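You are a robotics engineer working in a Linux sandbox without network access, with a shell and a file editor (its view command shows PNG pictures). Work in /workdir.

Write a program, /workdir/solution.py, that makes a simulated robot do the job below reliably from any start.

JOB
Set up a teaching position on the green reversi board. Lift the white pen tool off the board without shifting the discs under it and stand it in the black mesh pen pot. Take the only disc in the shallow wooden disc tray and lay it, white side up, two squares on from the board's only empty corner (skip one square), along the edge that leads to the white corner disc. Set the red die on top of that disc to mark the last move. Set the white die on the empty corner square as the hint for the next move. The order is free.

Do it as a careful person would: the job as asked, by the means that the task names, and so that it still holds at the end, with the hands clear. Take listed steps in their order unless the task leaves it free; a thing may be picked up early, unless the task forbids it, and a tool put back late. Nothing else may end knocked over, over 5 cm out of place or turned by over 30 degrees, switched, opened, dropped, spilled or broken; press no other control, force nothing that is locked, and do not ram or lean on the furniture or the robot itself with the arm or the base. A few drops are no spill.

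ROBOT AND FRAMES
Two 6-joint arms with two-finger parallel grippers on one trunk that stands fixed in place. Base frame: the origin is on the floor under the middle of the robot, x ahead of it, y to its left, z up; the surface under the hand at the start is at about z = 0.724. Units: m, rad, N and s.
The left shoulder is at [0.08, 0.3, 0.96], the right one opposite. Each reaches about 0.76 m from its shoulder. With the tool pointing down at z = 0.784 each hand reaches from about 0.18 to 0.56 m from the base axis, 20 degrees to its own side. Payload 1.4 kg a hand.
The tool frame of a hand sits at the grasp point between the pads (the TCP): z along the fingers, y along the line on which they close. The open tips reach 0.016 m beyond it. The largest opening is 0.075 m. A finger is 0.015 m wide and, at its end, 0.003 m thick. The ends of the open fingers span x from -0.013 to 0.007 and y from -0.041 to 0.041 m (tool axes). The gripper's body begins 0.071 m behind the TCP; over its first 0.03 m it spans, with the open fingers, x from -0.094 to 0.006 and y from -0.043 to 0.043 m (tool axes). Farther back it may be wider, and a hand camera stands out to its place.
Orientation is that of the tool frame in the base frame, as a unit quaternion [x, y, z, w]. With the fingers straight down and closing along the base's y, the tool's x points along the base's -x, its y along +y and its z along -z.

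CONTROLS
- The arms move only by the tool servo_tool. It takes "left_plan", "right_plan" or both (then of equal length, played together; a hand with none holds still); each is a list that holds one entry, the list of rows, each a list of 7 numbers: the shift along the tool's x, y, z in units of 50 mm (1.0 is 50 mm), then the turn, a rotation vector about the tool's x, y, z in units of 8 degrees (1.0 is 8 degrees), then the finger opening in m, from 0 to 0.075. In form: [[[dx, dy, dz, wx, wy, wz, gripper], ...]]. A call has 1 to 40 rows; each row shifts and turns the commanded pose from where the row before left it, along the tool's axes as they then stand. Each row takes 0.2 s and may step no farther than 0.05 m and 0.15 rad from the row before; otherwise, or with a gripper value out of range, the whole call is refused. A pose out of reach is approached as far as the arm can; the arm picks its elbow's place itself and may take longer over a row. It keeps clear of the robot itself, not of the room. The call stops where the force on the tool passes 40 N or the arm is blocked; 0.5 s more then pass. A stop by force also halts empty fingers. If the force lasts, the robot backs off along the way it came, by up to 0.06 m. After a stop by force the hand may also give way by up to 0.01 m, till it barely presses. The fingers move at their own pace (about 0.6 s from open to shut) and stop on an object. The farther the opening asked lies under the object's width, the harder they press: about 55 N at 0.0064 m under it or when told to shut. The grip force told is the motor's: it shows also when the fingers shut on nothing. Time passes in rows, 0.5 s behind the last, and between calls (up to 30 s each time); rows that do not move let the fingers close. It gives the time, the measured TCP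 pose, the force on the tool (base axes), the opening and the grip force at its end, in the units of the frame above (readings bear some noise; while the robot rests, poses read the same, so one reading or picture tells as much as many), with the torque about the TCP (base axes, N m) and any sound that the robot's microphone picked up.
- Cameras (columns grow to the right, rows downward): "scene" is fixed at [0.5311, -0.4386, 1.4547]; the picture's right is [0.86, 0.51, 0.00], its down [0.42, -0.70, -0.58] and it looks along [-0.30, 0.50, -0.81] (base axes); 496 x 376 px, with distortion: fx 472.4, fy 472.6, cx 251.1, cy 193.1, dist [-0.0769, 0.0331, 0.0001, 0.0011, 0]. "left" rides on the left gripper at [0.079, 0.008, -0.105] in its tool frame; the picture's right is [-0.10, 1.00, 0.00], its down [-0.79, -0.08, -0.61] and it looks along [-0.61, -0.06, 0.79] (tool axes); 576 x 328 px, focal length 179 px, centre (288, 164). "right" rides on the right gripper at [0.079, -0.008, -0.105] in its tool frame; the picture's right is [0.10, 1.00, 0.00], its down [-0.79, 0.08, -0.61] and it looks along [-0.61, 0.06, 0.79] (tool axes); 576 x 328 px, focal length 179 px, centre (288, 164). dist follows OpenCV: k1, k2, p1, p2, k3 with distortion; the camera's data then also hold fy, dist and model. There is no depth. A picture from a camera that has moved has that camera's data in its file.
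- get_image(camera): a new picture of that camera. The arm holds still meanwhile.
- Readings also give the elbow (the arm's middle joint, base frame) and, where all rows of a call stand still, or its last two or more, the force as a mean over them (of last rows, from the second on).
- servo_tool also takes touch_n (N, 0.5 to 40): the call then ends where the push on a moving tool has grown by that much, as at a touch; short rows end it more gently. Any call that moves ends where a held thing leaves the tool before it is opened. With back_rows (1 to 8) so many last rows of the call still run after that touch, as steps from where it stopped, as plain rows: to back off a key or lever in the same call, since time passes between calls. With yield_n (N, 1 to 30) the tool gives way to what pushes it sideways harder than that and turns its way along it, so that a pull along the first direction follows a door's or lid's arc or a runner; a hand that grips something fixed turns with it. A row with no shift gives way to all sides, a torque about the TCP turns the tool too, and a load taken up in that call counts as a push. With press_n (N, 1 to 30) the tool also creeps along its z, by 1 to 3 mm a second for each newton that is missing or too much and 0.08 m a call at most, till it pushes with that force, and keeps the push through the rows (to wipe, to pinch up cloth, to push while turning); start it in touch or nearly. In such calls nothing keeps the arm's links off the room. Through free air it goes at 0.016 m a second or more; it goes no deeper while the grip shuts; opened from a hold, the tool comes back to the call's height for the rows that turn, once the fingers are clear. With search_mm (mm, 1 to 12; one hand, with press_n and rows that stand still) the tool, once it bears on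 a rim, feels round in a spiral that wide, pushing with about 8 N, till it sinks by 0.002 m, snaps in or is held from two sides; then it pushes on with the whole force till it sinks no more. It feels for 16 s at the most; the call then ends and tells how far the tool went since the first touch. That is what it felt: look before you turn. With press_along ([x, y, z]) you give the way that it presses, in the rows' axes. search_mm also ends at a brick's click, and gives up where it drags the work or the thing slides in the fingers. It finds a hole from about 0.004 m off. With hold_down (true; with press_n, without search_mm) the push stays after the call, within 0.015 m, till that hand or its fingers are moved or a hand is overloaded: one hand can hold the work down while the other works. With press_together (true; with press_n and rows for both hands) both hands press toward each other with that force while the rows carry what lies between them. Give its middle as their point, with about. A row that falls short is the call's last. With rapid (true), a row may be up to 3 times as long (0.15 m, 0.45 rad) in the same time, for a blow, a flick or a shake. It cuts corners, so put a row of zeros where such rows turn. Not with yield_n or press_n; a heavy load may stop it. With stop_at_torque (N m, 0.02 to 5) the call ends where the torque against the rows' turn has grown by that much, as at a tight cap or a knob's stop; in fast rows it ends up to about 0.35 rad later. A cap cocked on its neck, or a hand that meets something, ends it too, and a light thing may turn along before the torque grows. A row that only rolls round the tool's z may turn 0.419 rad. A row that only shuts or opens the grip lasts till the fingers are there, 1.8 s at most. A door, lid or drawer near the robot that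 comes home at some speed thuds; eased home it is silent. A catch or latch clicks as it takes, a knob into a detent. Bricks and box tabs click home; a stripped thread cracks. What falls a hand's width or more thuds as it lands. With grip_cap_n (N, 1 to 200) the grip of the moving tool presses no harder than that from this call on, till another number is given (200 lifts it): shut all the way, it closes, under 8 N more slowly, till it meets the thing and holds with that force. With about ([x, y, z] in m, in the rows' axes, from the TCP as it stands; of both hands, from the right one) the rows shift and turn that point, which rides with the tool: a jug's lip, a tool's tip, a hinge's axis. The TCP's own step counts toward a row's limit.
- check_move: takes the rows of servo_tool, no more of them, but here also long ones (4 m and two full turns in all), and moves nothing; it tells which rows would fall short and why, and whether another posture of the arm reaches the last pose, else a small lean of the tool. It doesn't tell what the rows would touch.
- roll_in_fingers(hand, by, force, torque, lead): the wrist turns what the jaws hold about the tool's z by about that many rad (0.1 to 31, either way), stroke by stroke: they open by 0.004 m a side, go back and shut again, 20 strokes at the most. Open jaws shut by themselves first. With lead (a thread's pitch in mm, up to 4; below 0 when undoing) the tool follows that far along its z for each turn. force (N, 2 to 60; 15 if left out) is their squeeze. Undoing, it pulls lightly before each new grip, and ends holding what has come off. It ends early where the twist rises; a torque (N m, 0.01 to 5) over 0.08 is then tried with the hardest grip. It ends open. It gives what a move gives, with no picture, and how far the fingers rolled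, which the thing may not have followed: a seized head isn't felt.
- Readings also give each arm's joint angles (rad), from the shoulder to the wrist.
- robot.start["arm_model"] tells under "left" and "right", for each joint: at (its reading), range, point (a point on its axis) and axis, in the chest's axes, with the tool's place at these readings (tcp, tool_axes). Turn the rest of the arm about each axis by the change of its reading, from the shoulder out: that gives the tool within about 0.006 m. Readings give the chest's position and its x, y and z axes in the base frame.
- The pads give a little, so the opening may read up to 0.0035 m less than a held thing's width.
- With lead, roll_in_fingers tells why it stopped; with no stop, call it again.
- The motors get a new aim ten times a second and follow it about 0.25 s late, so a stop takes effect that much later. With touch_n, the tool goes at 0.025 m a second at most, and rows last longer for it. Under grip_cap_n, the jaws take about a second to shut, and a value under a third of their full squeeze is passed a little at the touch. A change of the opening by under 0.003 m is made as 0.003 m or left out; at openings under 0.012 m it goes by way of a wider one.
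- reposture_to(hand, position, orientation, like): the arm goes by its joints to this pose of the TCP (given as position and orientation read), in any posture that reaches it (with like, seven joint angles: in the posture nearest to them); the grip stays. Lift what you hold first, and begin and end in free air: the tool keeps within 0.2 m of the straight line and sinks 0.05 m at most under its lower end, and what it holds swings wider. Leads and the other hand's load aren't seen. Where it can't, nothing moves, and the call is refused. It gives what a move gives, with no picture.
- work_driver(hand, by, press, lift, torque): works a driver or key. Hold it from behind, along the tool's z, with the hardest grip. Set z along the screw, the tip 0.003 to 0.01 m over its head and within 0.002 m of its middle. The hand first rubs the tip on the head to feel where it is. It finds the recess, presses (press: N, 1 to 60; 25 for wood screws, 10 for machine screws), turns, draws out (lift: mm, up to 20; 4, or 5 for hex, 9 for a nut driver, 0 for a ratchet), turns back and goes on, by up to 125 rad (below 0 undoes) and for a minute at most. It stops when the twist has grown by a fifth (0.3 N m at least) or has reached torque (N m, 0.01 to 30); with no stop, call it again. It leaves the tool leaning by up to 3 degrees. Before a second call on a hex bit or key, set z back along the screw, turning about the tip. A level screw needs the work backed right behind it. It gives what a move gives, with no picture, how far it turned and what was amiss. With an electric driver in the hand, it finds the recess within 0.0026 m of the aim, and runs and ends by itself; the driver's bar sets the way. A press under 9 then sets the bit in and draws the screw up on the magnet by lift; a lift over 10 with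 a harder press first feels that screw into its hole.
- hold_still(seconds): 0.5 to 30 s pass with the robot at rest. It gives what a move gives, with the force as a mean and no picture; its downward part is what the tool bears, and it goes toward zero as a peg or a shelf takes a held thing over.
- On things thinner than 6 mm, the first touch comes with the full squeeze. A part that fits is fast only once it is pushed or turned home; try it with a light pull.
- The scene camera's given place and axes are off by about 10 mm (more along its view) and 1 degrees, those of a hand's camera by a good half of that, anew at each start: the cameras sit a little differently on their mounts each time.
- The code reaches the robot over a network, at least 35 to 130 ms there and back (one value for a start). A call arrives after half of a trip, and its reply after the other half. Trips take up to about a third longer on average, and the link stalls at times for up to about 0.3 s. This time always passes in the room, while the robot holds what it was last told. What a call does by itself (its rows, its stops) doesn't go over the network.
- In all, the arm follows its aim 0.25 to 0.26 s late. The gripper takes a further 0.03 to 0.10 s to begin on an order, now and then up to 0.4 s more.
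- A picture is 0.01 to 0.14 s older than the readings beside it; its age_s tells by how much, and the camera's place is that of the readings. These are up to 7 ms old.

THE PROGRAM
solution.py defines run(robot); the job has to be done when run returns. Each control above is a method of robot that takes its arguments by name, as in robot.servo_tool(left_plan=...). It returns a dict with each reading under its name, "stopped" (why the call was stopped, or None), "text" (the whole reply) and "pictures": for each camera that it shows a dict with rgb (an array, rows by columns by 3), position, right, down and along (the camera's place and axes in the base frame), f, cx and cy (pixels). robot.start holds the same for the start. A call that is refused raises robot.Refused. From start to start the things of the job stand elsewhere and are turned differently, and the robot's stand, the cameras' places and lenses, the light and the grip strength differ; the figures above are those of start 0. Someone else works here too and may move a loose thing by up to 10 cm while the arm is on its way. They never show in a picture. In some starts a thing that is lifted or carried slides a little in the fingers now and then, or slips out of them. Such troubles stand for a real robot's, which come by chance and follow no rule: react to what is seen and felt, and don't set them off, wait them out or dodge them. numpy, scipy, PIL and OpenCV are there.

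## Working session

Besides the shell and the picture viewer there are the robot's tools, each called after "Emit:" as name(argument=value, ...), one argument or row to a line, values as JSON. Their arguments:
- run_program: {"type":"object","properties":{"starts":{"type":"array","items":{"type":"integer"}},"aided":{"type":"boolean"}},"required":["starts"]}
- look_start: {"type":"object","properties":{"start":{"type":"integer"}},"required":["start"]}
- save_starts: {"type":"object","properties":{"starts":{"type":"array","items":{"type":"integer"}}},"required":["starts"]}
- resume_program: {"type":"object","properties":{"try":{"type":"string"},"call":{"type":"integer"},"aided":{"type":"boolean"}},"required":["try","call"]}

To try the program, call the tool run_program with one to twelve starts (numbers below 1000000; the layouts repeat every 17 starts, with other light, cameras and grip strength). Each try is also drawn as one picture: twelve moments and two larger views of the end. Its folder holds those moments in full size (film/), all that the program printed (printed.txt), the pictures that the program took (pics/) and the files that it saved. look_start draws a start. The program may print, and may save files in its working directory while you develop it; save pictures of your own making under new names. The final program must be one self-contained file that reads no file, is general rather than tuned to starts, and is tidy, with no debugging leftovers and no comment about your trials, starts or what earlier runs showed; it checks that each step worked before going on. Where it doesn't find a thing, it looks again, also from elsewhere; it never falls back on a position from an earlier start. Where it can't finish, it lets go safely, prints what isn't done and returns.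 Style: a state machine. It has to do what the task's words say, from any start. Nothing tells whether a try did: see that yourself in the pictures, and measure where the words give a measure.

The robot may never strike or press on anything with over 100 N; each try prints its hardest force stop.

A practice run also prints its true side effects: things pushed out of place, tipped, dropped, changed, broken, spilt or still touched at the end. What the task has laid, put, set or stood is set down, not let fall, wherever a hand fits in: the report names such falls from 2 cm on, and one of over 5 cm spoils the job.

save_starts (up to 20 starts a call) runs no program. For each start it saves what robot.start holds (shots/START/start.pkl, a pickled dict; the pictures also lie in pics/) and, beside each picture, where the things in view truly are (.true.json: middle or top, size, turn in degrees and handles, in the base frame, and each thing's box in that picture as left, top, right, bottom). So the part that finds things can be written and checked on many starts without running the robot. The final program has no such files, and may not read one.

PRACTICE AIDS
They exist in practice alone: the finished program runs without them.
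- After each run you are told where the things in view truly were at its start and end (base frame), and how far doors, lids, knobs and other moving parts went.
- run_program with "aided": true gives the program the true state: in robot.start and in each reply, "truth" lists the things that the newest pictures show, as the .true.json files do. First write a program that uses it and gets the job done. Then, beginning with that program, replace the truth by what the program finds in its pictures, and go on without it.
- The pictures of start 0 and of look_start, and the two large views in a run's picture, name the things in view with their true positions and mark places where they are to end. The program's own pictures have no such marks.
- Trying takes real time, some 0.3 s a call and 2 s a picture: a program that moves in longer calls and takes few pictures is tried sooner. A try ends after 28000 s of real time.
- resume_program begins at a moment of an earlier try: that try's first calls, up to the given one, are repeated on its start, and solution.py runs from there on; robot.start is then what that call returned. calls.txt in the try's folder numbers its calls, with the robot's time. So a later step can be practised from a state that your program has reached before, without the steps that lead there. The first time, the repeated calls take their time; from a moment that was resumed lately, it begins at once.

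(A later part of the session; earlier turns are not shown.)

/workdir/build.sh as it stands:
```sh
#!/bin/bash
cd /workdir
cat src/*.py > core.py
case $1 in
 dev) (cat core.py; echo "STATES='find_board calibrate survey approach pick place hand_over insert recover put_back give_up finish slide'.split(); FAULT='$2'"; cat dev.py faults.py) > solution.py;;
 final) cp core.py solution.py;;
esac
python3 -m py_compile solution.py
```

Emit:
run_program(
  starts=[1040,1041,1042,1043,1044,1045,1046,1047,1048,1049,1050,1051],
  aided=true,
)

```text
start 1040: the program ran to its end; ended at 371 s after 200 calls; force stops 0; side effects: none; picture: runs/027_start1040/film.png
truly, at the start (base frame, m): pen tool middle [0.469, -0.211, 0.76], turned -90.0 degrees; pen pot top [0.53, 0.29, 0.728], turned -90.0 degrees; reversi disc middle [0.44, 0.15, 0.733], turned -90.0 degrees; board square a six top [0.507, -0.043, 0.748], turned -90.0 degrees; dice middle [0.597, 0.194, 0.732], turned -26.0 degrees; dice middle [0.538, 0.146, 0.732], turned 115.0 degrees; board square a eight top [0.423, -0.043, 0.748], turned -90.0 degrees; reversi disc middle [0.422, -0.129, 0.751], turned 78.0 degrees; reversi disc middle [0.421, -0.168, 0.751], turned -171.0 degrees; reversi disc middle [0.463, -0.127, 0.751], turned -70.0 degrees; reversi disc middle [0.424, -0.21, 0.751], turned -60.0 degrees; reversi disc middle [0.464, -0.17, 0.751], turned 41.0 degrees; reversi disc middle [0.465, -0.083, 0.751], turned 179.0 degrees; reversi disc middle [0.465, -0.209, 0.751], turned 115.0 degrees; reversi disc middle [0.421, -0.253, 0.751], turned -23.0 degrees; reversi disc middle [0.507, -0.126, 0.751], turned 142.0 degrees
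truly, at the end (base frame, m): pen tool middle [0.523, 0.292, 0.785], turned 36.0 degrees; pen pot top [0.53, 0.29, 0.728], turned -90.0 degrees; reversi disc middle [0.508, -0.042, 0.751], turned -97.0 degrees; board square a six top [0.507, -0.043, 0.748], turned -90.0 degrees; dice middle [0.506, -0.041, 0.762], turned -127.0 degrees; dice middle [0.422, -0.043, 0.756], turned -13.0 degrees; board square a eight top [0.423, -0.043, 0.748], turned -90.0 degrees; reversi disc middle [0.425, -0.339, 0.751], turned 88.0 degrees; reversi disc middle [0.423, -0.294, 0.751], turned 51.0 degrees; reversi disc middle [0.421, -0.253, 0.751], turned -23.0 degrees; reversi disc middle [0.466, -0.34, 0.751], turned -77.0 degrees; reversi disc middle [0.465, -0.297, 0.751], turned 14.0 degrees; reversi disc middle [0.424, -0.21, 0.751], turned -60.0 degrees; reversi disc middle [0.467, -0.251, 0.751], turned -134.0 degrees; reversi disc middle [0.51, -0.337, 0.751], turned -114.0 degrees; reversi disc middle [0.507, -0.295, 0.751], turned -97.0 degrees
Trouble: the disc isn't where it was.
The position is set up.

discs 26 largest shift 0.0 mm

start 1041: the program ran to its end; ended at 353 s after 183 calls; force stops 0; side effects: none; picture: runs/027_start1041/film.png
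truly, at the start (base frame, m): pen tool middle [0.469, -0.161, 0.76], turned -90.0 degrees; pen pot top [0.53, 0.34, 0.728], turned -90.0 degrees; reversi disc middle [0.44, 0.2, 0.733], turned -90.0 degrees; board square a six top [0.507, 0.007, 0.748], turned -90.0 degrees; dice middle [0.566, 0.094, 0.732], turned -126.0 degrees; dice middle [0.551, 0.148, 0.732], turned 61.0 degrees; board square a eight top [0.423, 0.007, 0.748], turned -90.0 degrees; disc tray middle [0.44, 0.2, 0.733], turned -90.0 degrees; pencil middle [0.547, 0.34, 0.801], turned -90.0 degrees; pen pot middle [0.53, 0.34, 0.773], turned -90.0 degrees; reversi disc middle [0.425, -0.289, 0.751], turned 88.0 degrees; reversi disc middle [0.466, -0.29, 0.751], turned -77.0 degrees; hand gel cap middle [0.658, 0.22, 0.805], turned -70.0 degrees; reversi disc middle [0.51, -0.287, 0.751], turned -114.0 degrees; reversi disc middle [0.423, -0.244, 0.751], turned 51.0 degrees; hand gel bottle middle [0.658, 0.22, 0.764], turned -70.0 degrees
truly, at the end (base frame, m): pen tool middle [0.529, 0.336, 0.785], turned 26.0 degrees; pen pot top [0.53, 0.34, 0.728], turned -90.0 degrees; reversi disc middle [0.506, 0.008, 0.751], turned 176.0 degrees; board square a six top [0.507, 0.007, 0.748], turned -90.0 degrees; dice middle [0.505, 0.009, 0.762], turned -121.0 degrees; dice middle [0.421, 0.007, 0.756], turned 93.0 degrees; board square a eight top [0.423, 0.007, 0.748], turned -90.0 degrees; reversi disc middle [0.425, -0.289, 0.751], turned 88.0 degrees; pencil middle [0.546, 0.33, 0.802], turned -87.0 degrees; reversi disc middle [0.423, -0.244, 0.751], turned 51.0 degrees; reversi disc middle [0.466, -0.29, 0.751], turned -77.0 degrees; pen pot middle [0.53, 0.34, 0.773], turned -90.0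 degrees; disc tray middle [0.44, 0.2, 0.733], turned -90.0 degrees; reversi disc middle [0.465, -0.247, 0.751], turned 14.0 degrees; reversi disc middle [0.421, -0.203, 0.751], turned -23.0 degrees; reversi disc middle [0.51, -0.287, 0.751], turned -114.0 degrees
The position is set up.

discs 27 largest shift 1.0 mm

start 1042: the program ran to its end; ended at 365 s after 191 calls; force stops 0; side effects: none; picture: runs/027_start1042/film.png
truly, at the start (base frame, m): pen tool middle [0.469, -0.211, 0.76], turned -90.0 degrees; pen pot top [0.53, 0.29, 0.728], turned -90.0 degrees; reversi disc middle [0.44, 0.15, 0.733], turned -90.0 degrees; board square a six top [0.507, -0.043, 0.748], turned -90.0 degrees; dice middle [0.421, 0.031, 0.732], turned -73.0 degrees; dice middle [0.521, 0.155, 0.732], turned 110.0 degrees; board square a eight top [0.423, -0.043, 0.748], turned -90.0 degrees; pencil middle [0.547, 0.29, 0.801], turned -90.0 degrees; reversi disc middle [0.422, -0.129, 0.751], turned 78.0 degrees; pen pot middle [0.53, 0.29, 0.773], turned -90.0 degrees; reversi disc middle [0.421, -0.168, 0.751], turned -171.0 degrees; reversi disc middle [0.465, -0.083, 0.751], turned 179.0 degrees; reversi disc middle [0.463, -0.126, 0.751], turned -70.0 degrees; disc tray middle [0.44, 0.15, 0.733], turned -90.0 degrees; reversi disc middle [0.424, -0.21, 0.751], turned -60.0 degrees; reversi disc middle [0.464, -0.17, 0.751], turned 41.0 degrees
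truly, at the end (base frame, m): pen tool middle [0.527, 0.287, 0.785], turned 43.0 degrees; pen pot top [0.53, 0.29, 0.728], turned -90.0 degrees; reversi disc middle [0.509, -0.045, 0.751], turned -148.0 degrees; board square a six top [0.507, -0.043, 0.748], turned -90.0 degrees; dice middle [0.511, -0.045, 0.762], turned -149.0 degrees; dice middle [0.424, -0.043, 0.756], turned -34.0 degrees; board square a eight top [0.423, -0.043, 0.748], turned -90.0 degrees; reversi disc middle [0.425, -0.339, 0.751], turned 88.0 degrees; reversi disc middle [0.424, -0.294, 0.751], turned 51.0 degrees; reversi disc middle [0.466, -0.339, 0.751], turned -77.0 degrees; reversi disc middle [0.421, -0.253, 0.751], turned -23.0 degrees; reversi disc middle [0.465, -0.297, 0.751], turned 14.0 degrees; reversi disc middle [0.424, -0.21, 0.751], turned -60.0 degrees; reversi disc middle [0.467, -0.251, 0.751], turned -134.0 degrees; reversi disc middle [0.51, -0.337, 0.751], turned -114.0 degrees; reversi disc middle [0.507, -0.295, 0.751], turned -97.0 degrees
Trouble: the red die isn't where it was.
The position is set up.

discs 27 largest shift 0.0 mm

start 1043: the program ran to its end; ended at 325 s after 179 calls; force stops 0; side effects: none; picture: runs/027_start1043/film.png
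truly, at the start (base frame, m): pen tool middle [0.369, -0.211, 0.76], turned -90.0 degrees; pen pot top [0.43, 0.29, 0.728], turned -90.0 degrees; reversi disc middle [0.34, 0.15, 0.733], turned -90.0 degrees; board square a six top [0.407, -0.043, 0.748], turned -90.0 degrees; dice middle [0.443, 0.162, 0.732], turned -69.0 degrees; dice middle [0.486, 0.134, 0.732], turned 9.0 degrees; board square a eight top [0.323, -0.043, 0.748], turned -90.0 degrees; pencil middle [0.447, 0.29, 0.801], turned -90.0 degrees; reversi disc middle [0.322, -0.129, 0.751], turned 78.0 degrees; reversi disc middle [0.365, -0.083, 0.751], turned 179.0 degrees; pen pot middle [0.43, 0.29, 0.773], turned -90.0 degrees; reversi disc middle [0.363, -0.126, 0.751], turned -70.0 degrees; reversi disc middle [0.321, -0.168, 0.751], turned -171.0 degrees; reversi disc middle [0.364, -0.17, 0.751], turned 41.0 degrees; reversi disc middle [0.407, -0.126, 0.751], turned 142.0 degrees; hand gel cap middle [0.558, 0.17, 0.805], turned -70.0 degrees
truly, at the end (base frame, m): pen tool middle [0.43, 0.284, 0.785], turned 37.0 degrees; pen pot top [0.43, 0.29, 0.728], turned -90.0 degrees; reversi disc middle [0.409, -0.041, 0.751], turned -33.0 degrees; board square a six top [0.407, -0.043, 0.748], turned -90.0 degrees; dice middle [0.409, -0.042, 0.762], turned -135.0 degrees; dice middle [0.323, -0.045, 0.756], turned -93.0 degrees; board square a eight top [0.323, -0.043, 0.748], turned -90.0 degrees; reversi disc middle [0.325, -0.338, 0.751], turned 88.0 degrees; reversi disc middle [0.366, -0.339, 0.751], turned -77.0 degrees; reversi disc middle [0.324, -0.294, 0.751], turned 51.0 degrees; reversi disc middle [0.365, -0.297, 0.751], turned 14.0 degrees; pencil middle [0.444, 0.274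, 0.803], turned -83.0 degrees; reversi disc middle [0.41, -0.337, 0.751], turned -114.0 degrees; reversi disc middle [0.321, -0.253, 0.751], turned -23.0 degrees; pen pot middle [0.43, 0.29, 0.773], turned -90.0 degrees; reversi disc middle [0.407, -0.295, 0.751], turned -97.0 degrees
truly, parts that move: tablet power key slides from 0 (shut) to 1 (open) mm: -0 at the start, -0 to -0 on the way, -0 at the end
The position is set up.

discs 25 largest shift 1.4 mm

start 1044: the program ran to its end; ended at 354 s after 186 calls; force stops 0; side effects: none; picture: runs/027_start1044/film.png
truly, at the start (base frame, m): pen tool middle [0.419, -0.261, 0.76], turned -90.0 degrees; pen pot top [0.48, 0.24, 0.728], turned -90.0 degrees; reversi disc middle [0.39, 0.1, 0.733], turned -90.0 degrees; board square a six top [0.457, -0.093, 0.748], turned -90.0 degrees; dice middle [0.384, -0.006, 0.732], turned -67.0 degrees; dice middle [0.477, -0.018, 0.732], turned -12.0 degrees; board square a eight top [0.373, -0.093, 0.748], turned -90.0 degrees; reversi disc middle [0.372, -0.179, 0.751], turned 78.0 degrees; reversi disc middle [0.371, -0.218, 0.751], turned -171.0 degrees; reversi disc middle [0.415, -0.133, 0.751], turned 179.0 degrees; reversi disc middle [0.413, -0.177, 0.751], turned -70.0 degrees; reversi disc middle [0.414, -0.22, 0.751], turned 41.0 degrees; reversi disc middle [0.374, -0.26, 0.751], turned -60.0 degrees; reversi disc middle [0.457, -0.176, 0.751], turned 142.0 degrees; reversi disc middle [0.415, -0.259, 0.751], turned 115.0 degrees; disc tray middle [0.39, 0.1, 0.733], turned -90.0 degrees
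truly, at the end (base frame, m): pen tool middle [0.478, 0.243, 0.785], turned -24.0 degrees; pen pot top [0.48, 0.24, 0.728], turned -90.0 degrees; reversi disc middle [0.46, -0.09, 0.751], turned -22.0 degrees; board square a six top [0.457, -0.093, 0.748], turned -90.0 degrees; dice middle [0.46, -0.092, 0.762], turned -149.0 degrees; dice middle [0.372, -0.09, 0.756], turned -75.0 degrees; board square a eight top [0.373, -0.093, 0.748], turned -90.0 degrees; reversi disc middle [0.375, -0.389, 0.751], turned 88.0 degrees; reversi disc middle [0.373, -0.344, 0.751], turned 51.0 degrees; reversi disc middle [0.371, -0.303, 0.751], turned -23.0 degrees; reversi disc middle [0.416, -0.39, 0.751], turned -77.0 degrees; reversi disc middle [0.415, -0.347, 0.751], turned 14.0 degrees; reversi disc middle [0.374, -0.26, 0.751], turned -60.0 degrees; reversi disc middle [0.417, -0.301, 0.751], turned -134.0 degrees; reversi disc middle [0.46, -0.387, 0.751], turned -114.0 degrees; reversi disc middle [0.457, -0.345, 0.751], turned -97.0 degrees
The position is set up.

discs 26 largest shift 0.0 mm

start 1045: the program ran to its end; ended at 332 s after 176 calls; force stops 0; side effects: none; picture: runs/027_start1045/film.png
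truly, at the start (base frame, m): pen tool middle [0.419, -0.211, 0.76], turned -90.0 degrees; pen pot top [0.48, 0.29, 0.728], turned -90.0 degrees; reversi disc middle [0.39, 0.15, 0.733], turned -90.0 degrees; board square a six top [0.457, -0.043, 0.748], turned -90.0 degrees; dice middle [0.559, 0.058, 0.732], turned 116.0 degrees; dice middle [0.511, 0.206, 0.732], turned -166.0 degrees; board square a eight top [0.373, -0.043, 0.748], turned -90.0 degrees; disc tray middle [0.39, 0.15, 0.733], turned -90.0 degrees; pencil middle [0.497, 0.29, 0.801], turned -90.0 degrees; pen pot middle [0.48, 0.29, 0.773], turned -90.0 degrees; reversi disc middle [0.375, -0.339, 0.751], turned 88.0 degrees; reversi disc middle [0.416, -0.34, 0.751], turned -77.0 degrees; reversi disc middle [0.373, -0.294, 0.751], turned 51.0 degrees; hand gel cap middle [0.608, 0.17, 0.805], turned -70.0 degrees; reversi disc middle [0.415, -0.297, 0.751], turned 14.0 degrees; reversi disc middle [0.46, -0.337, 0.751], turned -114.0 degrees
truly, at the end (base frame, m): pen tool middle [0.479, 0.287, 0.788], turned -21.0 degrees; pen pot top [0.479, 0.29, 0.728], turned -90.0 degrees; reversi disc middle [0.458, -0.045, 0.751], turned -152.0 degrees; board square a six top [0.457, -0.043, 0.748], turned -90.0 degrees; dice middle [0.459, -0.044, 0.762], turned 138.0 degrees; dice middle [0.372, -0.042, 0.756], turned -169.0 degrees; board square a eight top [0.373, -0.043, 0.748], turned -90.0 degrees; reversi disc middle [0.375, -0.339, 0.751], turned 88.0 degrees; reversi disc middle [0.373, -0.294, 0.751], turned 51.0 degrees; reversi disc middle [0.416, -0.34, 0.751], turned -77.0 degrees; reversi disc middle [0.371, -0.253, 0.751], turned -23.0 degrees; reversi disc middle [0.415,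 -0.297, 0.751], turned 14.0 degrees; reversi disc middle [0.417, -0.251, 0.751], turned -134.0 degrees; reversi disc middle [0.46, -0.337, 0.751], turned -114.0 degrees; reversi disc middle [0.374, -0.21, 0.751], turned -60.0 degrees; pencil middle [0.495, 0.296, 0.801], turned -97.0 degrees
The position is set up.

discs 28 largest shift 0.0 mm

start 1046: the program ran to its end; ended at 334 s after 177 calls; force stops 0; side effects: none; picture: runs/027_start1046/film.png
truly, at the start (base frame, m): pen tool middle [0.369, -0.211, 0.76], turned -90.0 degrees; pen pot top [0.43, 0.29, 0.728], turned -90.0 degrees; reversi disc middle [0.34, 0.15, 0.733], turned -90.0 degrees; board square a six top [0.407, -0.043, 0.748], turned -90.0 degrees; dice middle [0.49, 0.048, 0.732], turned -94.0 degrees; dice middle [0.424, 0.053, 0.732], turned -132.0 degrees; board square a eight top [0.323, -0.043, 0.748], turned -90.0 degrees; reversi disc middle [0.322, -0.129, 0.751], turned 78.0 degrees; reversi disc middle [0.363, -0.127, 0.751], turned -70.0 degrees; reversi disc middle [0.321, -0.168, 0.751], turned -171.0 degrees; reversi disc middle [0.365, -0.083, 0.751], turned 179.0 degrees; reversi disc middle [0.364, -0.17, 0.751], turned 41.0 degrees; reversi disc middle [0.407, -0.126, 0.751], turned 142.0 degrees; reversi disc middle [0.324, -0.21, 0.751], turned -60.0 degrees; reversi disc middle [0.365, -0.209, 0.751], turned 115.0 degrees; reversi disc middle [0.411, -0.168, 0.751], turned -144.0 degrees
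truly, at the end (base frame, m): pen tool middle [0.45, 0.303, 0.791], turned 172.0 degrees; pen pot top [0.43, 0.29, 0.728], turned -90.0 degrees; reversi disc middle [0.408, -0.04, 0.751], turned -154.0 degrees; board square a six top [0.407, -0.043, 0.748], turned -90.0 degrees; dice middle [0.407, -0.041, 0.762], turned -134.0 degrees; dice middle [0.321, -0.043, 0.756], turned -175.0 degrees; board square a eight top [0.323, -0.043, 0.748], turned -90.0 degrees; reversi disc middle [0.325, -0.339, 0.751], turned 88.0 degrees; reversi disc middle [0.324, -0.294, 0.751], turned 51.0 degrees; reversi disc middle [0.366, -0.34, 0.751], turned -77.0 degrees; reversi disc middle [0.365, -0.297, 0.751], turned 14.0 degrees; pencil middle [0.447, 0.29, 0.801], turned -90.0 degrees; reversi disc middle [0.321, -0.253, 0.751], turned -23.0 degrees; reversi disc middle [0.41, -0.337, 0.751], turned -114.0 degrees; pen pot middle [0.43, 0.29, 0.773], turned -90.0 degrees; reversi disc middle [0.407, -0.295, 0.751], turned -97.0 degrees
The position is set up.

discs 28 largest shift 1.0 mm

start 1047: the program ran to its end; ended at 328 s after 176 calls; force stops 0; side effects: none; picture: runs/027_start1047/film.png
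truly, at the start (base frame, m): pen tool middle [0.419, -0.211, 0.76], turned -90.0 degrees; pen pot top [0.48, 0.29, 0.728], turned -90.0 degrees; reversi disc middle [0.39, 0.15, 0.733], turned -90.0 degrees; board square a six top [0.457, -0.043, 0.748], turned -90.0 degrees; dice middle [0.523, 0.18, 0.732], turned -104.0 degrees; dice middle [0.511, 0.22, 0.732], turned -159.0 degrees; board square a eight top [0.373, -0.043, 0.748], turned -90.0 degrees; pencil middle [0.497, 0.29, 0.801], turned -90.0 degrees; disc tray middle [0.39, 0.15, 0.733], turned -90.0 degrees; pen pot middle [0.48, 0.29, 0.773], turned -90.0 degrees; reversi disc middle [0.372, -0.129, 0.751], turned 78.0 degrees; reversi disc middle [0.415, -0.083, 0.751], turned 179.0 degrees; reversi disc middle [0.371, -0.168, 0.751], turned -171.0 degrees; reversi disc middle [0.413, -0.127, 0.751], turned -70.0 degrees; hand gel cap middle [0.608, 0.17, 0.805], turned -70.0 degrees; reversi disc middle [0.414, -0.17, 0.751], turned 41.0 degrees
truly, at the end (base frame, m): pen tool middle [0.475, 0.289, 0.785], turned 35.0 degrees; pen pot top [0.48, 0.29, 0.728], turned -90.0 degrees; reversi disc middle [0.457, -0.044, 0.751], turned -18.0 degrees; board square a six top [0.457, -0.043, 0.748], turned -90.0 degrees; dice middle [0.457, -0.045, 0.762], turned -129.0 degrees; dice middle [0.37, -0.045, 0.756], turned -166.0 degrees; board square a eight top [0.373, -0.043, 0.748], turned -90.0 degrees; reversi disc middle [0.375, -0.339, 0.751], turned 88.0 degrees; reversi disc middle [0.373, -0.294, 0.751], turned 51.0 degrees; reversi disc middle [0.416, -0.34, 0.751], turned -77.0 degrees; reversi disc middle [0.371, -0.253, 0.751], turned -23.0 degrees; reversi disc middle [0.415, -0.297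, 0.751], turned 14.0 degrees; pencil middle [0.496, 0.285, 0.801], turned -88.0 degrees; reversi disc middle [0.46, -0.337, 0.751], turned -114.0 degrees; reversi disc middle [0.417, -0.251, 0.751], turned -134.0 degrees; reversi disc middle [0.374, -0.21, 0.751], turned -60.0 degrees
The position is set up.

discs 25 largest shift 0.0 mm

start 1048: the program ran to its end; ended at 344 s after 180 calls; force stops 0; side effects: none; picture: runs/027_start1048/film.png
truly, at the start (base frame, m): pen tool middle [0.369, -0.211, 0.76], turned -90.0 degrees; pen pot top [0.43, 0.29, 0.728], turned -90.0 degrees; reversi disc middle [0.34, 0.15, 0.733], turned -90.0 degrees; board square a six top [0.407, -0.043, 0.748], turned -90.0 degrees; dice middle [0.46, 0.186, 0.732], turned 8.0 degrees; dice middle [0.492, 0.029, 0.732], turned -72.0 degrees; board square a eight top [0.323, -0.043, 0.748], turned -90.0 degrees; reversi disc middle [0.363, -0.127, 0.751], turned -70.0 degrees; reversi disc middle [0.364, -0.17, 0.751], turned 41.0 degrees; reversi disc middle [0.407, -0.126, 0.751], turned 142.0 degrees; reversi disc middle [0.322, -0.129, 0.751], turned 78.0 degrees; reversi disc middle [0.365, -0.083, 0.751], turned 179.0 degrees; reversi disc middle [0.411, -0.168, 0.751], turned -144.0 degrees; reversi disc middle [0.321, -0.168, 0.751], turned -171.0 degrees; reversi disc middle [0.365, -0.209, 0.751], turned 115.0 degrees; reversi disc middle [0.45, -0.127, 0.751], turned -6.0 degrees
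truly, at the end (base frame, m): pen tool middle [0.45, 0.304, 0.791], turned 173.0 degrees; pen pot top [0.43, 0.29, 0.728], turned -90.0 degrees; reversi disc middle [0.405, -0.043, 0.751], turned -152.0 degrees; board square a six top [0.407, -0.043, 0.748], turned -90.0 degrees; dice middle [0.403, -0.041, 0.762], turned -46.0 degrees; dice middle [0.322, -0.041, 0.756], turned -111.0 degrees; board square a eight top [0.323, -0.043, 0.748], turned -90.0 degrees; reversi disc middle [0.325, -0.339, 0.751], turned 88.0 degrees; reversi disc middle [0.366, -0.34, 0.751], turned -77.0 degrees; reversi disc middle [0.323, -0.294, 0.751], turned 51.0 degrees; pencil middle [0.447, 0.29, 0.801], turned -90.0 degrees; reversi disc middle [0.365, -0.297, 0.751], turned 14.0 degrees; reversi disc middle [0.41, -0.337, 0.751], turned -114.0 degrees; reversi disc middle [0.321, -0.253, 0.751], turned -23.0 degrees; pen pot middle [0.43, 0.29, 0.773], turned -90.0 degrees; reversi disc middle [0.407, -0.295, 0.751], turned -97.0 degrees
The position is set up.

discs 28 largest shift 0.0 mm

start 1049: the program ran to its end; ended at 315 s after 177 calls; force stops 0; side effects: none; picture: runs/027_start1049/film.png
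truly, at the start (base frame, m): pen tool middle [0.469, -0.211, 0.76], turned -90.0 degrees; pen pot top [0.53, 0.29, 0.728], turned -90.0 degrees; reversi disc middle [0.44, 0.15, 0.733], turned -90.0 degrees; board square a six top [0.507, -0.043, 0.748], turned -90.0 degrees; dice middle [0.578, 0.157, 0.732], turned -69.0 degrees; dice middle [0.527, 0.032, 0.732], turned -105.0 degrees; board square a eight top [0.423, -0.043, 0.748], turned -90.0 degrees; reversi disc middle [0.425, -0.339, 0.751], turned 88.0 degrees; disc tray middle [0.44, 0.15, 0.733], turned -90.0 degrees; reversi disc middle [0.423, -0.294, 0.751], turned 51.0 degrees; reversi disc middle [0.466, -0.34, 0.751], turned -77.0 degrees; reversi disc middle [0.421, -0.253, 0.751], turned -23.0 degrees; reversi disc middle [0.465, -0.297, 0.751], turned 14.0 degrees; reversi disc middle [0.51, -0.337, 0.751], turned -114.0 degrees; pencil middle [0.547, 0.29, 0.801], turned -90.0 degrees; reversi disc middle [0.467, -0.251, 0.751], turned -134.0 degrees
truly, at the end (base frame, m): pen tool middle [0.526, 0.292, 0.785], turned -37.0 degrees; pen pot top [0.53, 0.29, 0.728], turned -90.0 degrees; reversi disc middle [0.508, -0.042, 0.751], turned -42.0 degrees; board square a six top [0.507, -0.043, 0.748], turned -90.0 degrees; dice middle [0.508, -0.043, 0.762], turned -130.0 degrees; dice middle [0.425, -0.042, 0.756], turned -137.0 degrees; board square a eight top [0.423, -0.043, 0.748], turned -90.0 degrees; reversi disc middle [0.425, -0.339, 0.751], turned 88.0 degrees; reversi disc middle [0.423, -0.294, 0.751], turned 51.0 degrees; reversi disc middle [0.421, -0.253, 0.751], turned -23.0 degrees; reversi disc middle [0.466, -0.34, 0.751], turned -77.0 degrees; reversi disc middle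 [0.465, -0.297, 0.751], turned 14.0 degrees; reversi disc middle [0.424, -0.21, 0.751], turned -60.0 degrees; reversi disc middle [0.467, -0.251, 0.751], turned -134.0 degrees; reversi disc middle [0.51, -0.337, 0.751], turned -114.0 degrees; reversi disc middle [0.507, -0.295, 0.751], turned -97.0 degrees
The position is set up.

discs 26 largest shift 0.0 mm

start 1050: the program ran to its end; ended at 351 s after 186 calls; force stops 0; side effects: none; picture: runs/027_start1050/film.png
truly, at the start (base frame, m): pen tool middle [0.469, -0.261, 0.76], turned -90.0 degrees; pen pot top [0.53, 0.24, 0.728], turned -90.0 degrees; reversi disc middle [0.44, 0.1, 0.733], turned -90.0 degrees; board square a six top [0.507, -0.093, 0.748], turned -90.0 degrees; dice middle [0.572, 0.087, 0.732], turned 50.0 degrees; dice middle [0.522, 0.156, 0.732], turned -110.0 degrees; board square a eight top [0.423, -0.093, 0.748], turned -90.0 degrees; reversi disc middle [0.425, -0.389, 0.751], turned 88.0 degrees; reversi disc middle [0.423, -0.344, 0.751], turned 51.0 degrees; reversi disc middle [0.466, -0.39, 0.751], turned -77.0 degrees; reversi disc middle [0.421, -0.303, 0.751], turned -23.0 degrees; reversi disc middle [0.465, -0.347, 0.751], turned 14.0 degrees; disc tray middle [0.44, 0.1, 0.733], turned -90.0 degrees; reversi disc middle [0.424, -0.26, 0.751], turned -60.0 degrees; reversi disc middle [0.51, -0.387, 0.751], turned -114.0 degrees; reversi disc middle [0.467, -0.301, 0.751], turned -134.0 degrees
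truly, at the end (base frame, m): pen tool middle [0.529, 0.244, 0.785], turned -47.0 degrees; pen pot top [0.53, 0.24, 0.728], turned -90.0 degrees; reversi disc middle [0.506, -0.094, 0.751], turned -6.0 degrees; board square a six top [0.507, -0.093, 0.748], turned -90.0 degrees; dice middle [0.506, -0.094, 0.762], turned 47.0 degrees; dice middle [0.422, -0.093, 0.756], turned -169.0 degrees; board square a eight top [0.423, -0.093, 0.748], turned -90.0 degrees; reversi disc middle [0.425, -0.389, 0.751], turned 88.0 degrees; reversi disc middle [0.423, -0.344, 0.751], turned 51.0 degrees; reversi disc middle [0.421, -0.303, 0.751], turned -23.0 degrees; reversi disc middle [0.424, -0.26, 0.751], turned -60.0 degrees; reversi disc middle [0.466, -0.39, 0.751], turned -77.0 degrees; reversi disc middle [0.465, -0.347, 0.751], turned 14.0 degrees; reversi disc middle [0.467, -0.301, 0.751], turned -134.0 degrees; reversi disc middle [0.421, -0.218, 0.751], turned -171.0 degrees; reversi disc middle [0.465, -0.259, 0.751], turned 115.0 degrees
The position is set up.

discs 24 largest shift 0.0 mm

start 1051: the program ran to its end; ended at 371 s after 207 calls; force stops 0; side effects: none; picture: runs/027_start1051/film.png
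truly, at the start (base frame, m): pen tool middle [0.419, -0.211, 0.76], turned -90.0 degrees; pen pot top [0.48, 0.29, 0.728], turned -90.0 degrees; reversi disc middle [0.39, 0.15, 0.733], turned -90.0 degrees; board square a six top [0.457, -0.043, 0.748], turned -90.0 degrees; dice middle [0.5, 0.21, 0.732], turned 30.0 degrees; dice middle [0.552, 0.176, 0.732], turned -7.0 degrees; board square a eight top [0.373, -0.043, 0.748], turned -90.0 degrees; reversi disc middle [0.372, -0.129, 0.751], turned 78.0 degrees; reversi disc middle [0.415, -0.083, 0.751], turned 179.0 degrees; reversi disc middle [0.413, -0.127, 0.751], turned -70.0 degrees; reversi disc middle [0.371, -0.168, 0.751], turned -171.0 degrees; reversi disc middle [0.414, -0.17, 0.751], turned 41.0 degrees; reversi disc middle [0.457, -0.126, 0.751], turned 142.0 degrees; reversi disc middle [0.374, -0.21, 0.751], turned -60.0 degrees; reversi disc middle [0.461, -0.168, 0.751], turned -144.0 degrees; reversi disc middle [0.502, -0.085, 0.751], turned -80.0 degrees
truly, at the end (base frame, m): pen tool middle [0.475, 0.289, 0.785], turned 36.0 degrees; pen pot top [0.48, 0.29, 0.728], turned -90.0 degrees; reversi disc middle [0.457, -0.044, 0.751], turned -18.0 degrees; board square a six top [0.457, -0.043, 0.748], turned -90.0 degrees; dice middle [0.46, -0.045, 0.762], turned -39.0 degrees; dice middle [0.373, -0.043, 0.756], turned 13.0 degrees; board square a eight top [0.373, -0.043, 0.748], turned -90.0 degrees; reversi disc middle [0.375, -0.339, 0.751], turned 88.0 degrees; reversi disc middle [0.373, -0.294, 0.751], turned 51.0 degrees; reversi disc middle [0.416, -0.34, 0.751], turned -77.0 degrees; reversi disc middle [0.371, -0.253, 0.751], turned -23.0 degrees; reversi disc middle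 [0.415, -0.297, 0.751], turned 14.0 degrees; pencil middle [0.497, 0.286, 0.801], turned -85.0 degrees; reversi disc middle [0.374, -0.21, 0.751], turned -60.0 degrees; reversi disc middle [0.417, -0.251, 0.751], turned -134.0 degrees; reversi disc middle [0.46, -0.337, 0.751], turned -114.0 degrees
Trouble: stopped in row 8 (right hand): the held thing left the tool; the commanded pose is now the measured one.
The position is set up.

discs 28 largest shift 0.0 mm
```

```bash
cd /workdir && ls runs/027_start1043 && grep -v "look \|fit " runs/027_start1043/trace.txt | awk '{print}' | cut -c1-170 | sed -n 1,200p | grep -n "==\|F \[" | awk 'NR>20' | head -130
```

```text
calls.txt
film
film.png
log.pkl
pics
printed.txt
solution.py
trace.txt
21:   [33] t79 left 6 rows to [294.1 105.6 962.3] err [ 3.4 -0.4  3.1] F [ 4.1 -2.5  0.2] open 75.0
22:   [35] t82 left 11 rows to [263.  385.6 976. ] err [-0.3  1.2 -3.5] F [-1.5 -1.5 -1.7] open 75.0
23:   [36] t86 right 14 rows to [278.9   7.3 957.1] err [-2.9 -2.7 -2.7] F [-3.1 -4.3 -2. ] open 75.0
25:== approach disc cpu 7 call 37
26:   [38] t94 right 12 rows to [321.2 155.4 784.5] err [0.5 0.7 1.9] F [-2.9 -5.3  1. ] open 75.0
27:   [41] t98 right 2 rows to [320.4 154.3 767.6] err [0.7 0.4 0.7] F [ 1.  -0.6  1.8] open 49.9
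28:== pick disc cpu 9 call 42
29:   [43] t100 right 2 rows to [317.9 153.5 752.7] err [-1.8 -0.6 -0.8] F [ 0.2 -0.4  1.4] open 49.9
30:   [44] t101 right 1 rows to [318.1 154.4 746.7] err [-0.7 -0.3  0.2] F [-0.9 -2.4  1.3] open 49.9
31:   [45] t102 right 1 rows to [319.3 155.9 742.8] err [0.5 1.2 0.2] F [0.8 2.  2.8] open 49.9
32:   [46] t103 right 1 rows to [319.8 155.3 742.2] err [ 0.1  1.2 -0.2] F [-0.1  0.4  2.2] open 49.9
33:   [49] t108 right 6 rows to [319.4 151.1 777. ] err [-0.3 -2.7 -5. ] F [ 0.  -0.2 -2.5] open 33.2
34:== place disc cpu 9 call 49
35:   [50] t113 right 17 rows to [389.4 -41.  806.7] err [-1.3  0.6  5.4] F [ 3.4  2.8 -1.3] open 33.2
36:   [52] t114 right 3 rows to [389.8 -41.6 779.1] err [-1.2 -0.3 -0.4] F [-0.2  0.3  1.9] open 33.2
37:   [54] t116 right 1 rows to [390.6 -41.9 768.8] err [-0.5 -0.  -0.2] F [-0.4  0.2  2. ] open 33.2
38:   [56] t117 right 1 rows to [389.2 -41.8 763.8] err [-1.1 -0.9 -0.4] F [-0.1 -0.7  1.3] open 33.2
39:   [57] t118 right 1 rows to [389.  -41.9 761.9] err [-1.6 -0.2  1.5] F [-3.3 -2.2  1.6] open 33.2
40:   [58] t120 right 1 rows to [391.8 -40.9 762. ] err [0.9 0.6 0.9] F [-3.7 -1.9  1.7] open 33.2
41:   [60] t123 right 5 rows to [391.5 -41.6 798.7] err [ 0.1 -0.9 -2.9] F [-0.1 -0.1 -2.7] open 46.2
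42:== survey disc cpu 9 call 60
43:   [61] t127 right 15 rows to [ 263.6 -382.9  980.4] err [0.5 2.8 1. ] F [-2.6  0.5 -1.2] open 46.2
44:   [63] t130 left 7 rows to [388.1 319.8 958.6] err [-2.3  0.5 -0.9] F [-4.8  0.4 -1.7] open 75.0
45:   [65] t132 left 6 rows to [419.7 167.7 961.1] err [ 1.5 -1.6  1.3] F [-3.9  1.  -2. ] open 75.0
46:   [67] t135 left 6 rows to [290.9 105.2 959.8] err [ 0.2 -0.7  0.5] F [ 3.9 -0.7  0.1] open 75.0
47:   [69] t138 left 11 rows to [263.2 386.9 978.8] err [-0.1  2.7 -0.7] F [-2.5 -1.6 -1.7] open 75.0
48:   [70] t142 right 14 rows to [284.2   6.8 959. ] err [ 0.3 -1.5 -1. ] F [-3.2 -5.3 -2.9] open 46.2
50:== approach red die cpu 12 call 71
51:   [72] t149 right 14 rows to [ 264.4 -384.8  977.6] err [ 0.6 -0.8 -1.8] F [-0.2  1.8 -0.8] open 46.2
52:   [73] t153 left 16 rows to [424.2 168.3 779.6] err [-0.3 -0.4 -0.4] F [0.3 1.2 1.4] open 75.0
53:   [76] t158 left 2 rows to [422.  167.1 761.9] err [-2.4  1.1 -1.1] F [-2.6  2.7  1.3] open 31.9
54:== pick red die cpu 14 call 77
55:   [78] t159 left 2 rows to [428.4 163.8 752.8] err [ 4.2 -1.8  2.3] F [-0.7  1.7  1.3] open 31.9
56:   [79] t161 left 2 rows to [423.9 166.1 742.8] err [-0.7  0.6 -0.5] F [-0.4  1.3  2. ] open 31.9
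57:   [80] t162 left 1 rows to [423.8 165.8 738.8] err [-0.6  0.2 -0.4] F [0.  1.3 2.1] open 31.9
58:   [83] t167 left 6 rows to [423.7 164.8 779.3] err [-0.2 -0.2  0.6] F [ 0.8  0.3 -2.9] open 15.5
59:== place red die cpu 14 call 83
60:   [84] t170 left 10 rows to [391.3 -29.9 810.1] err [0.3 0.4 1. ] F [-2.6  3.2  0.4] open 15.5
61:   [86] t172 left 3 rows to [390.1 -30.1 785.1] err [-0.1  1.  -1.5] F [0.3 1.1 2. ] open 15.5
62:   [88] t173 left 1 rows to [390.8 -31.  777.4] err [ 0.6 -0.   1. ] F [1.  0.9 1.7] open 15.5
63:   [89] t175 left 1 rows to [389.6 -31.4 771.7] err [-0.2 -0.1  0.1] F [0.5 1.  1.5] open 15.5
64:   [90] t176 left 1 rows to [389.  -31.6 768.7] err [-0.4  0.1  0.6] F [-0.3 -0.5  1.4] open 15.5
65:   [92] t179 left 5 rows to [388.5 -29.9 804. ] err [-0.5  1.4 -4. ] F [ 0.   1.2 -3.4] open 28.5
66:== survey red die cpu 14 call 92
67:   [93] t184 left 17 rows to [263.3 383.  982.1] err [-0.1 -1.8  2.6] F [-3.  -1.7 -2.6] open 28.5
68:   [95] t186 left 7 rows to [390.4 317.8 959.1] err [ 0.1 -0.9 -0.7] F [-3.8  0.5 -1.9] open 28.5
69:   [97] t189 left 6 rows to [418.3 170.5 959.4] err [-0.   0.8 -0.4] F [-5.6  2.2 -1.3] open 28.5
70:   [99] t191 left 6 rows to [291.8 104.6 961.2] err [ 1.3 -1.2  2. ] F [ 2.7 -0.4 -0.1] open 28.5
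72:== approach white die cpu 16 call 100
73:   [101] t197 left 12 rows to [463.7 137.  778.4] err [-1.9  1.1 -1.3] F [-2.6  0.6  0.3] open 28.5
74:   [104] t200 left 2 rows to [467.4 139.5 763.6] err [1.2 0.5 0.2] F [ 0.3 -1.1  2. ] open 32.5
75:== pick white die cpu 18 call 105
76:   [106] t202 left 2 rows to [466.7 141.2 750.8] err [-0.6  0.6  0.5] F [-0.5  1.4  0.8] open 32.5
77:   [107] t203 left 1 rows to [464.6 142.6 740.9] err [-2.3  2.4 -2.2] F [-3.4  2.6  1.9] open 32.5
78:   [108] t204 left 1 rows to [467.4 138.1 740.4] err [ 0.7 -1.2  1.1] F [-1.5  2.   2.3] open 32.5
79:   [109] t205 left 1 rows to [468.3 137.7 740.7] err [ 1.7 -1.6  1.3] F [-3.   1.3  2.4] open 32.5
80:   [110] t207 left 1 rows to [467.6 138.6 738.9] err [ 0.8 -0.6 -0.5] F [0.2 0.5 1.3] open 32.5
81:   [113] t212 left 6 rows to [465.8 138.8 776.3] err [-0.6  0.  -2.5] F [ 0.9  0.4 -2.4] open 15.5
82:== place white die cpu 18 call 113
83:   [114] t216 left 15 rows to [310.7 -28.7 802.4] err [1.1 1.2 0. ] F [ 0.9 -0.4 -1.8] open 15.5
84:   [116] t218 left 3 rows to [308.9 -31.1 782.7] err [ 0.7 -0.1  2.1] F [0.7 0.3 2.4] open 15.5
85:   [118] t219 left 2 rows to [307.  -30.8 770.1] err [-1.1  0.2 -0.1] F [ 0.1 -0.3  0.8] open 15.5
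86:   [119] t220 left 1 rows to [305.6 -31.4 763.8] err [-1.5  0.3 -1.4] F [-1.1  1.9  1.6] open 15.5
87:   [120] t222 left 1 rows to [307.6 -32.5 762.6] err [ 0.2 -1.   0.9] F [-0.6  0.7  0.8] open 15.5
88:   [122] t225 left 5 rows to [308.1 -32.3 799. ] err [ 0.8  0.1 -2.2] F [-0.2 -0.6 -2.7] open 28.5
89:== survey white die cpu 18 call 122
90:   [123] t229 left 17 rows to [262.  384.7 981.8] err [-1.1 -0.8  2.3] F [-2.8 -1.7 -2.4] open 28.5
91:   [125] t232 left 7 rows to [390.5 319.9 960.2] err [0.1 1.2 0.3] F [-5.2  1.  -1.1] open 28.5
92:   [127] t235 left 6 rows to [417.9 169.1 958.5] err [-0.3 -0.7 -1.2] F [-4.4  1.8 -2.3] open 28.5
93:   [129] t237 left 6 rows to [294.4 104.  961.3] err [ 3.9 -1.9  1.9] F [ 3.  -1.4  1.3] open 28.5
95:== approach pen cpu 20 call 130
96:   [131] t242 left 11 rows to [260.2 386.3 980.1] err [-3.1  1.9  0.6] F [-2.7 -1.2 -2.5] open 28.5
97:   [132] t246 right 15 rows to [ 348.6 -219.4  813.7] err [-2.   0.2  3.3] F [-2.1 -1.5 -1.1] open 46.2
98:   [135] t249 right 3 rows to [ 348.1 -217.6  793.9] err [-1.3 -1.  -0.1] F [1.5 0.6 1.7] open 28.2
99:== pick pen cpu 21 call 136
100:   [137] t251 right 2 rows to [ 348.9 -216.5  780.5] err [-0.9 -0.5 -0.5] F [ 0.2 -0.1  1.3] open 28.2
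101:   [138] t252 right 1 rows to [ 349.3 -216.8  772.2] err [-0.7  0.4 -1.6] F [-1.8 -1.1  2.2] open 28.2
102:   [139] t253 right 1 rows to [ 349.2 -216.6  770.1] err [-0.4 -0.6  0.3] F [-0.4 -1.4  1.1] open 28.2
103:   [142] t258 right 6 rows to [ 350.  -215.6  810.9] err [0.4 0.5 1.5] F [ 0.6  0.4 -2.3] open 11.8
104:== hand_over pen cpu 21 call 142
105:   [143] t264 right 19 rows to [341.7  48.3 845.4] err [ 0.6 -1.7 -4.5] F [-2.2 -2.3  1.7] open 11.8
106:   [144] t265 right 1 rows to [340.3  51.3 851.7] err [0.4 1.3 2.2] F [ 0.3 -0.8 -0.3] open 11.8
107:   [145] t266 right 1 rows to [338.8  50.2 849.2] err [-0.8 -0.  -0.6] F [-0.2 -0.5  1.3] open 11.8
108:   [147] t271 left 12 rows to [332.  109.9 962.6] err [-2.7 -0.4 -4.9] F [-2.5  2.6 -0.4] open 42.5
109:   [148] t272 left 3 rows to [336.7 100.3 946.2] err [ 2.7 -0.3  2. ] F [ 1.3 -0.6  1.6] open 42.5
110:   [149] t274 left 3 rows to [333.2  93.7 926.2] err [-0.6  0.6  0.6] F [-0.2  1.2  1. ] open 42.5
111:   [150] t276 left 2 rows to [335.5  89.9 916.8] err [ 1.4 -0.1  0.7] F [0.6 1.2 1.1] open 42.5
112:   [151] t277 left 1 rows to [333.1  88.8 912.2] err [-1.   0.6  0.9] F [-0.7  1.7  1.8] open 42.5
113:   [155] t283 right 5 rows to [341.2  -5.  866.4] err [3.7 0.9 2.1] F [ 2.2  2.  -1.8] open 41.8
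114:== insert pen cpu 22 call 155
115:   [156] t290 right 24 rows to [ 260.8 -384.   978.9] err [-2.   1.2 -0.3] F [-2.8  0.8 -3.5] open 41.8
116:   [157] t292 left 9 rows to [386.  298.  971.2] err [-0.1 -0.1 -1.7] F [-3.3 -0.9 -2. ] open 10.5
117:   [160] t294 left 2 rows to [389.1 300.3 957.3] err [-0.1  0.2  2.9] F [-0.7 -1.3  0.8] open 10.5
118:   [161] t296 left 2 rows to [390.4 300.2 938.9] err [-1.2  0.2 -0.1] F [ 0.6 -0.7  1.1] open 10.5
119:   [162] t297 left 2 rows to [394.5 300.2 924.8] err [0.5 0.4 0.7] F [-0.3 -0.2  1.1] open 10.5
120:   [163] t299 left 3 rows to [389.6 314.6 907.3] err [-0.3 -0.3 -2.1] F [ 1.3 -0.7  1.1] open 10.5
121:   [164] t300 left 2 rows to [393.4 315.  891.6] err [0.3 0.7 2. ] F [ 0.4 -1.6  1.6] open 10.5
122:   [165] t302 left 3 rows to [395.7 315.7 870. ] err [-0.4  0.2  0.1] F [-0.2  0.   2.2] open 10.5
123:   [166] t303 left 2 rows to [398.  314.6 859.6] err [ 0.2  0.1 -0.4] F [0.3 1.1 2.4] open 10.5
124:   [167] t304 left 1 rows to [398.1 312.8 850.5] err [-1.1 -0.9 -0.6] F [-0.7  0.5  1.5] open 10.5
125:   [168] t306 left 1 rows to [405.2 312.8 848.4] err [4.8 0.4 5.1] F [-0.1 -0.6  3.7] open 10.5
126:   [170] t309 left 8 rows to [402.3 312.9 912.8] err [-0.9 -1.1 -1.2] F [-0.9  0.2 -2.4] open 41.5
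127:== survey pen cpu 22 call 170
128:   [171] t312 left 10 rows to [263.9 385.6 979.1] err [ 0.6  1.4 -0.2] F [-2.1 -2.5 -1.9] open 41.5
129:   [173] t315 left 7 rows to [389.2 318.6 960.7] err [-1.3 -0.2  0.7] F [-4.2  0.  -2. ] open 41.5
130:   [175] t318 left 6 rows to [418.1 170.9 959.2] err [-0.2  1.1 -0.7] F [-3.9  2.5 -2.2] open 41.5
131:   [177] t320 left 6 rows to [292.6 101.6 961.5] err [ 2.1 -4.1  2.2] F [ 4.1 -2.9  1.5] open 41.5
133:== finish pen cpu 24 call 178
134:   [179] t325 left 11 rows to [262.8 388.5 977.2] err [-0.7  3.9 -2.2] F [-2.9 -2.9 -1.1] open 41.5
```

View /workdir/runs/027_start1043/film.png

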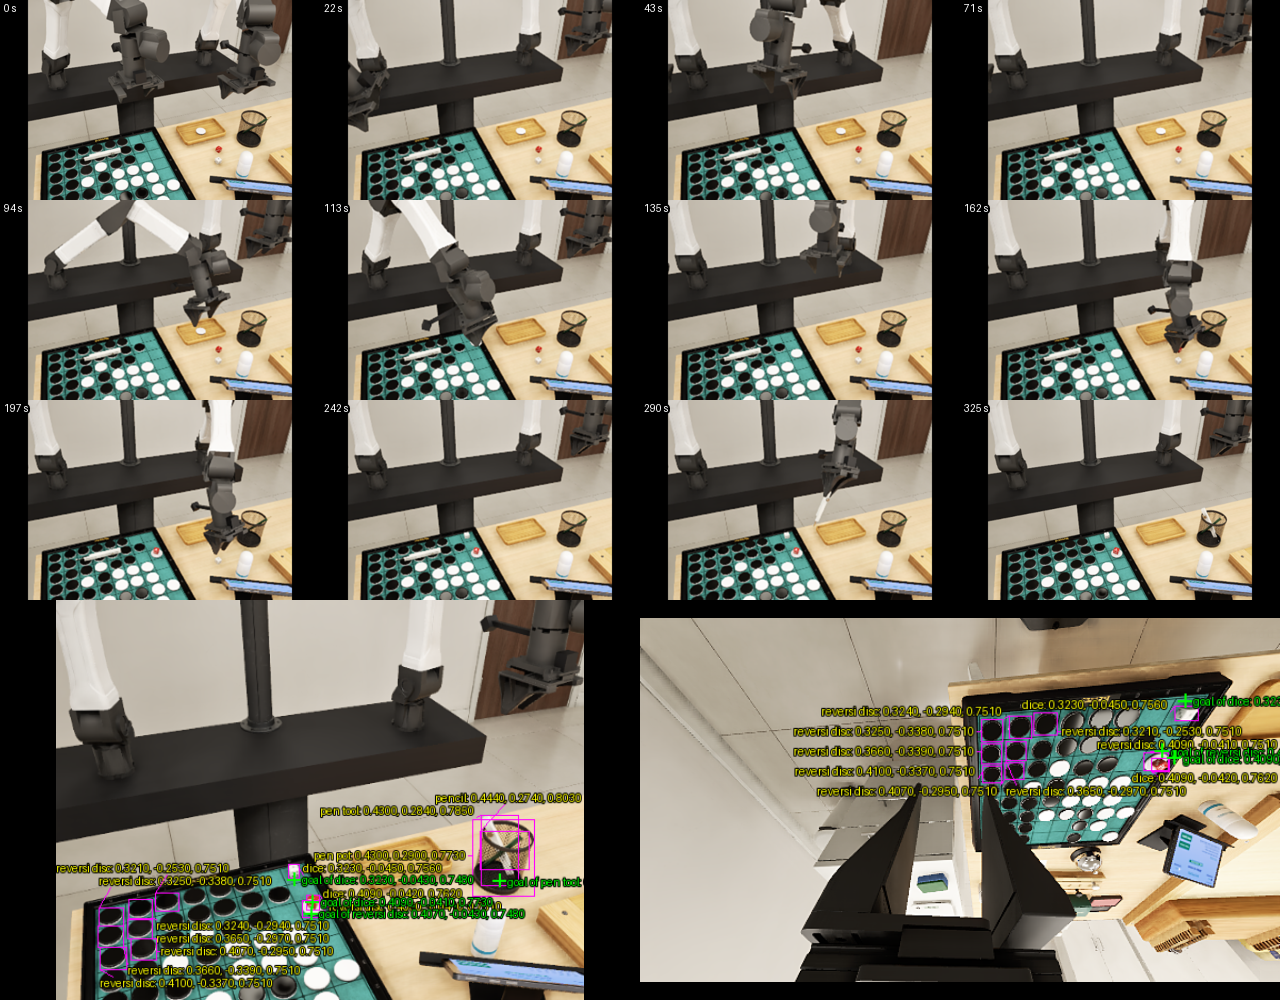

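```bash
cd /workdir && grep -n "Trouble\|==" runs/027_start1051/trace.txt | head -12; grep -B6 -A8 "Trouble" runs/027_start1051/trace.txt | cut -c1-200; ./build.sh dev "noscene insert putback"
```

```text
1:== find_board None cpu 0 call 0
5:== calibrate None cpu 1 call 3
31:== survey None cpu 3 call 28
44:== approach disc cpu 7 call 39
51:== pick disc cpu 9 call 44
60:== place disc cpu 9 call 55
71:== survey disc cpu 9 call 65
84:== approach red die cpu 12 call 76
92:== pick red die cpu 13 call 82
98:== place red die cpu 13 call 89
109:== survey red die cpu 13 call 100
119:== approach white die cpu 15 call 108
   [143] fit pen q 0.94 moved [-0.5  0.1  0.3]
== pick pen cpu 20 call 143
   [144] t260 right 2 rows to [ 433.8 -217.2  789.8] err [0.7 0.7 0.1] F [0.5 0.6 2.4] open 27.5
   [145] t261 right 1 rows to [ 431.8 -217.8  783.1] err [-1.4  0.1  0.2] F [-1.  -0.2  1.4] open 27.5
   [146] t262 right 1 rows to [ 433.4 -217.6  778.6] err [ 0.4  0.2 -0.1] F [0.8 0.6 2.1] open 27.5
   [149] text ['stopped in row 8 (right hand): the held thing left the tool; the commanded pose is now the measured one']
Trouble: stopped in row 8 (right hand): the held thing left the tool; the commanded pose is now the measured one.
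== recover pen cpu 20 call 149
   [151] t270 right 5 rows to [ 430.5 -218.2  860. ] err [-2.6 -0.3 -7.1] F [-0.3  0.3 -1.8] open 31.9
== survey pen cpu 20 call 151
   [152] t274 right 15 rows to [ 261.1 -385.7  991.5] err [-1.6 -0.3  2.9] F [ 0.8  0.  -1.9] open 31.9
   [153] look scene fit True
   [154] t277 left 7 rows to [388.1 317.8 968.8] err [-2.5 -1.1  0.1] F [-4.1  0.4 -0.9] open 28.4
   [155] look left fit True
   [156] t280 left 9 rows to [448.9 157.7 967.8] err [ 2.6 -1.3 -0.7] F [-5.7  2.5 -2.4] open 28.4
```

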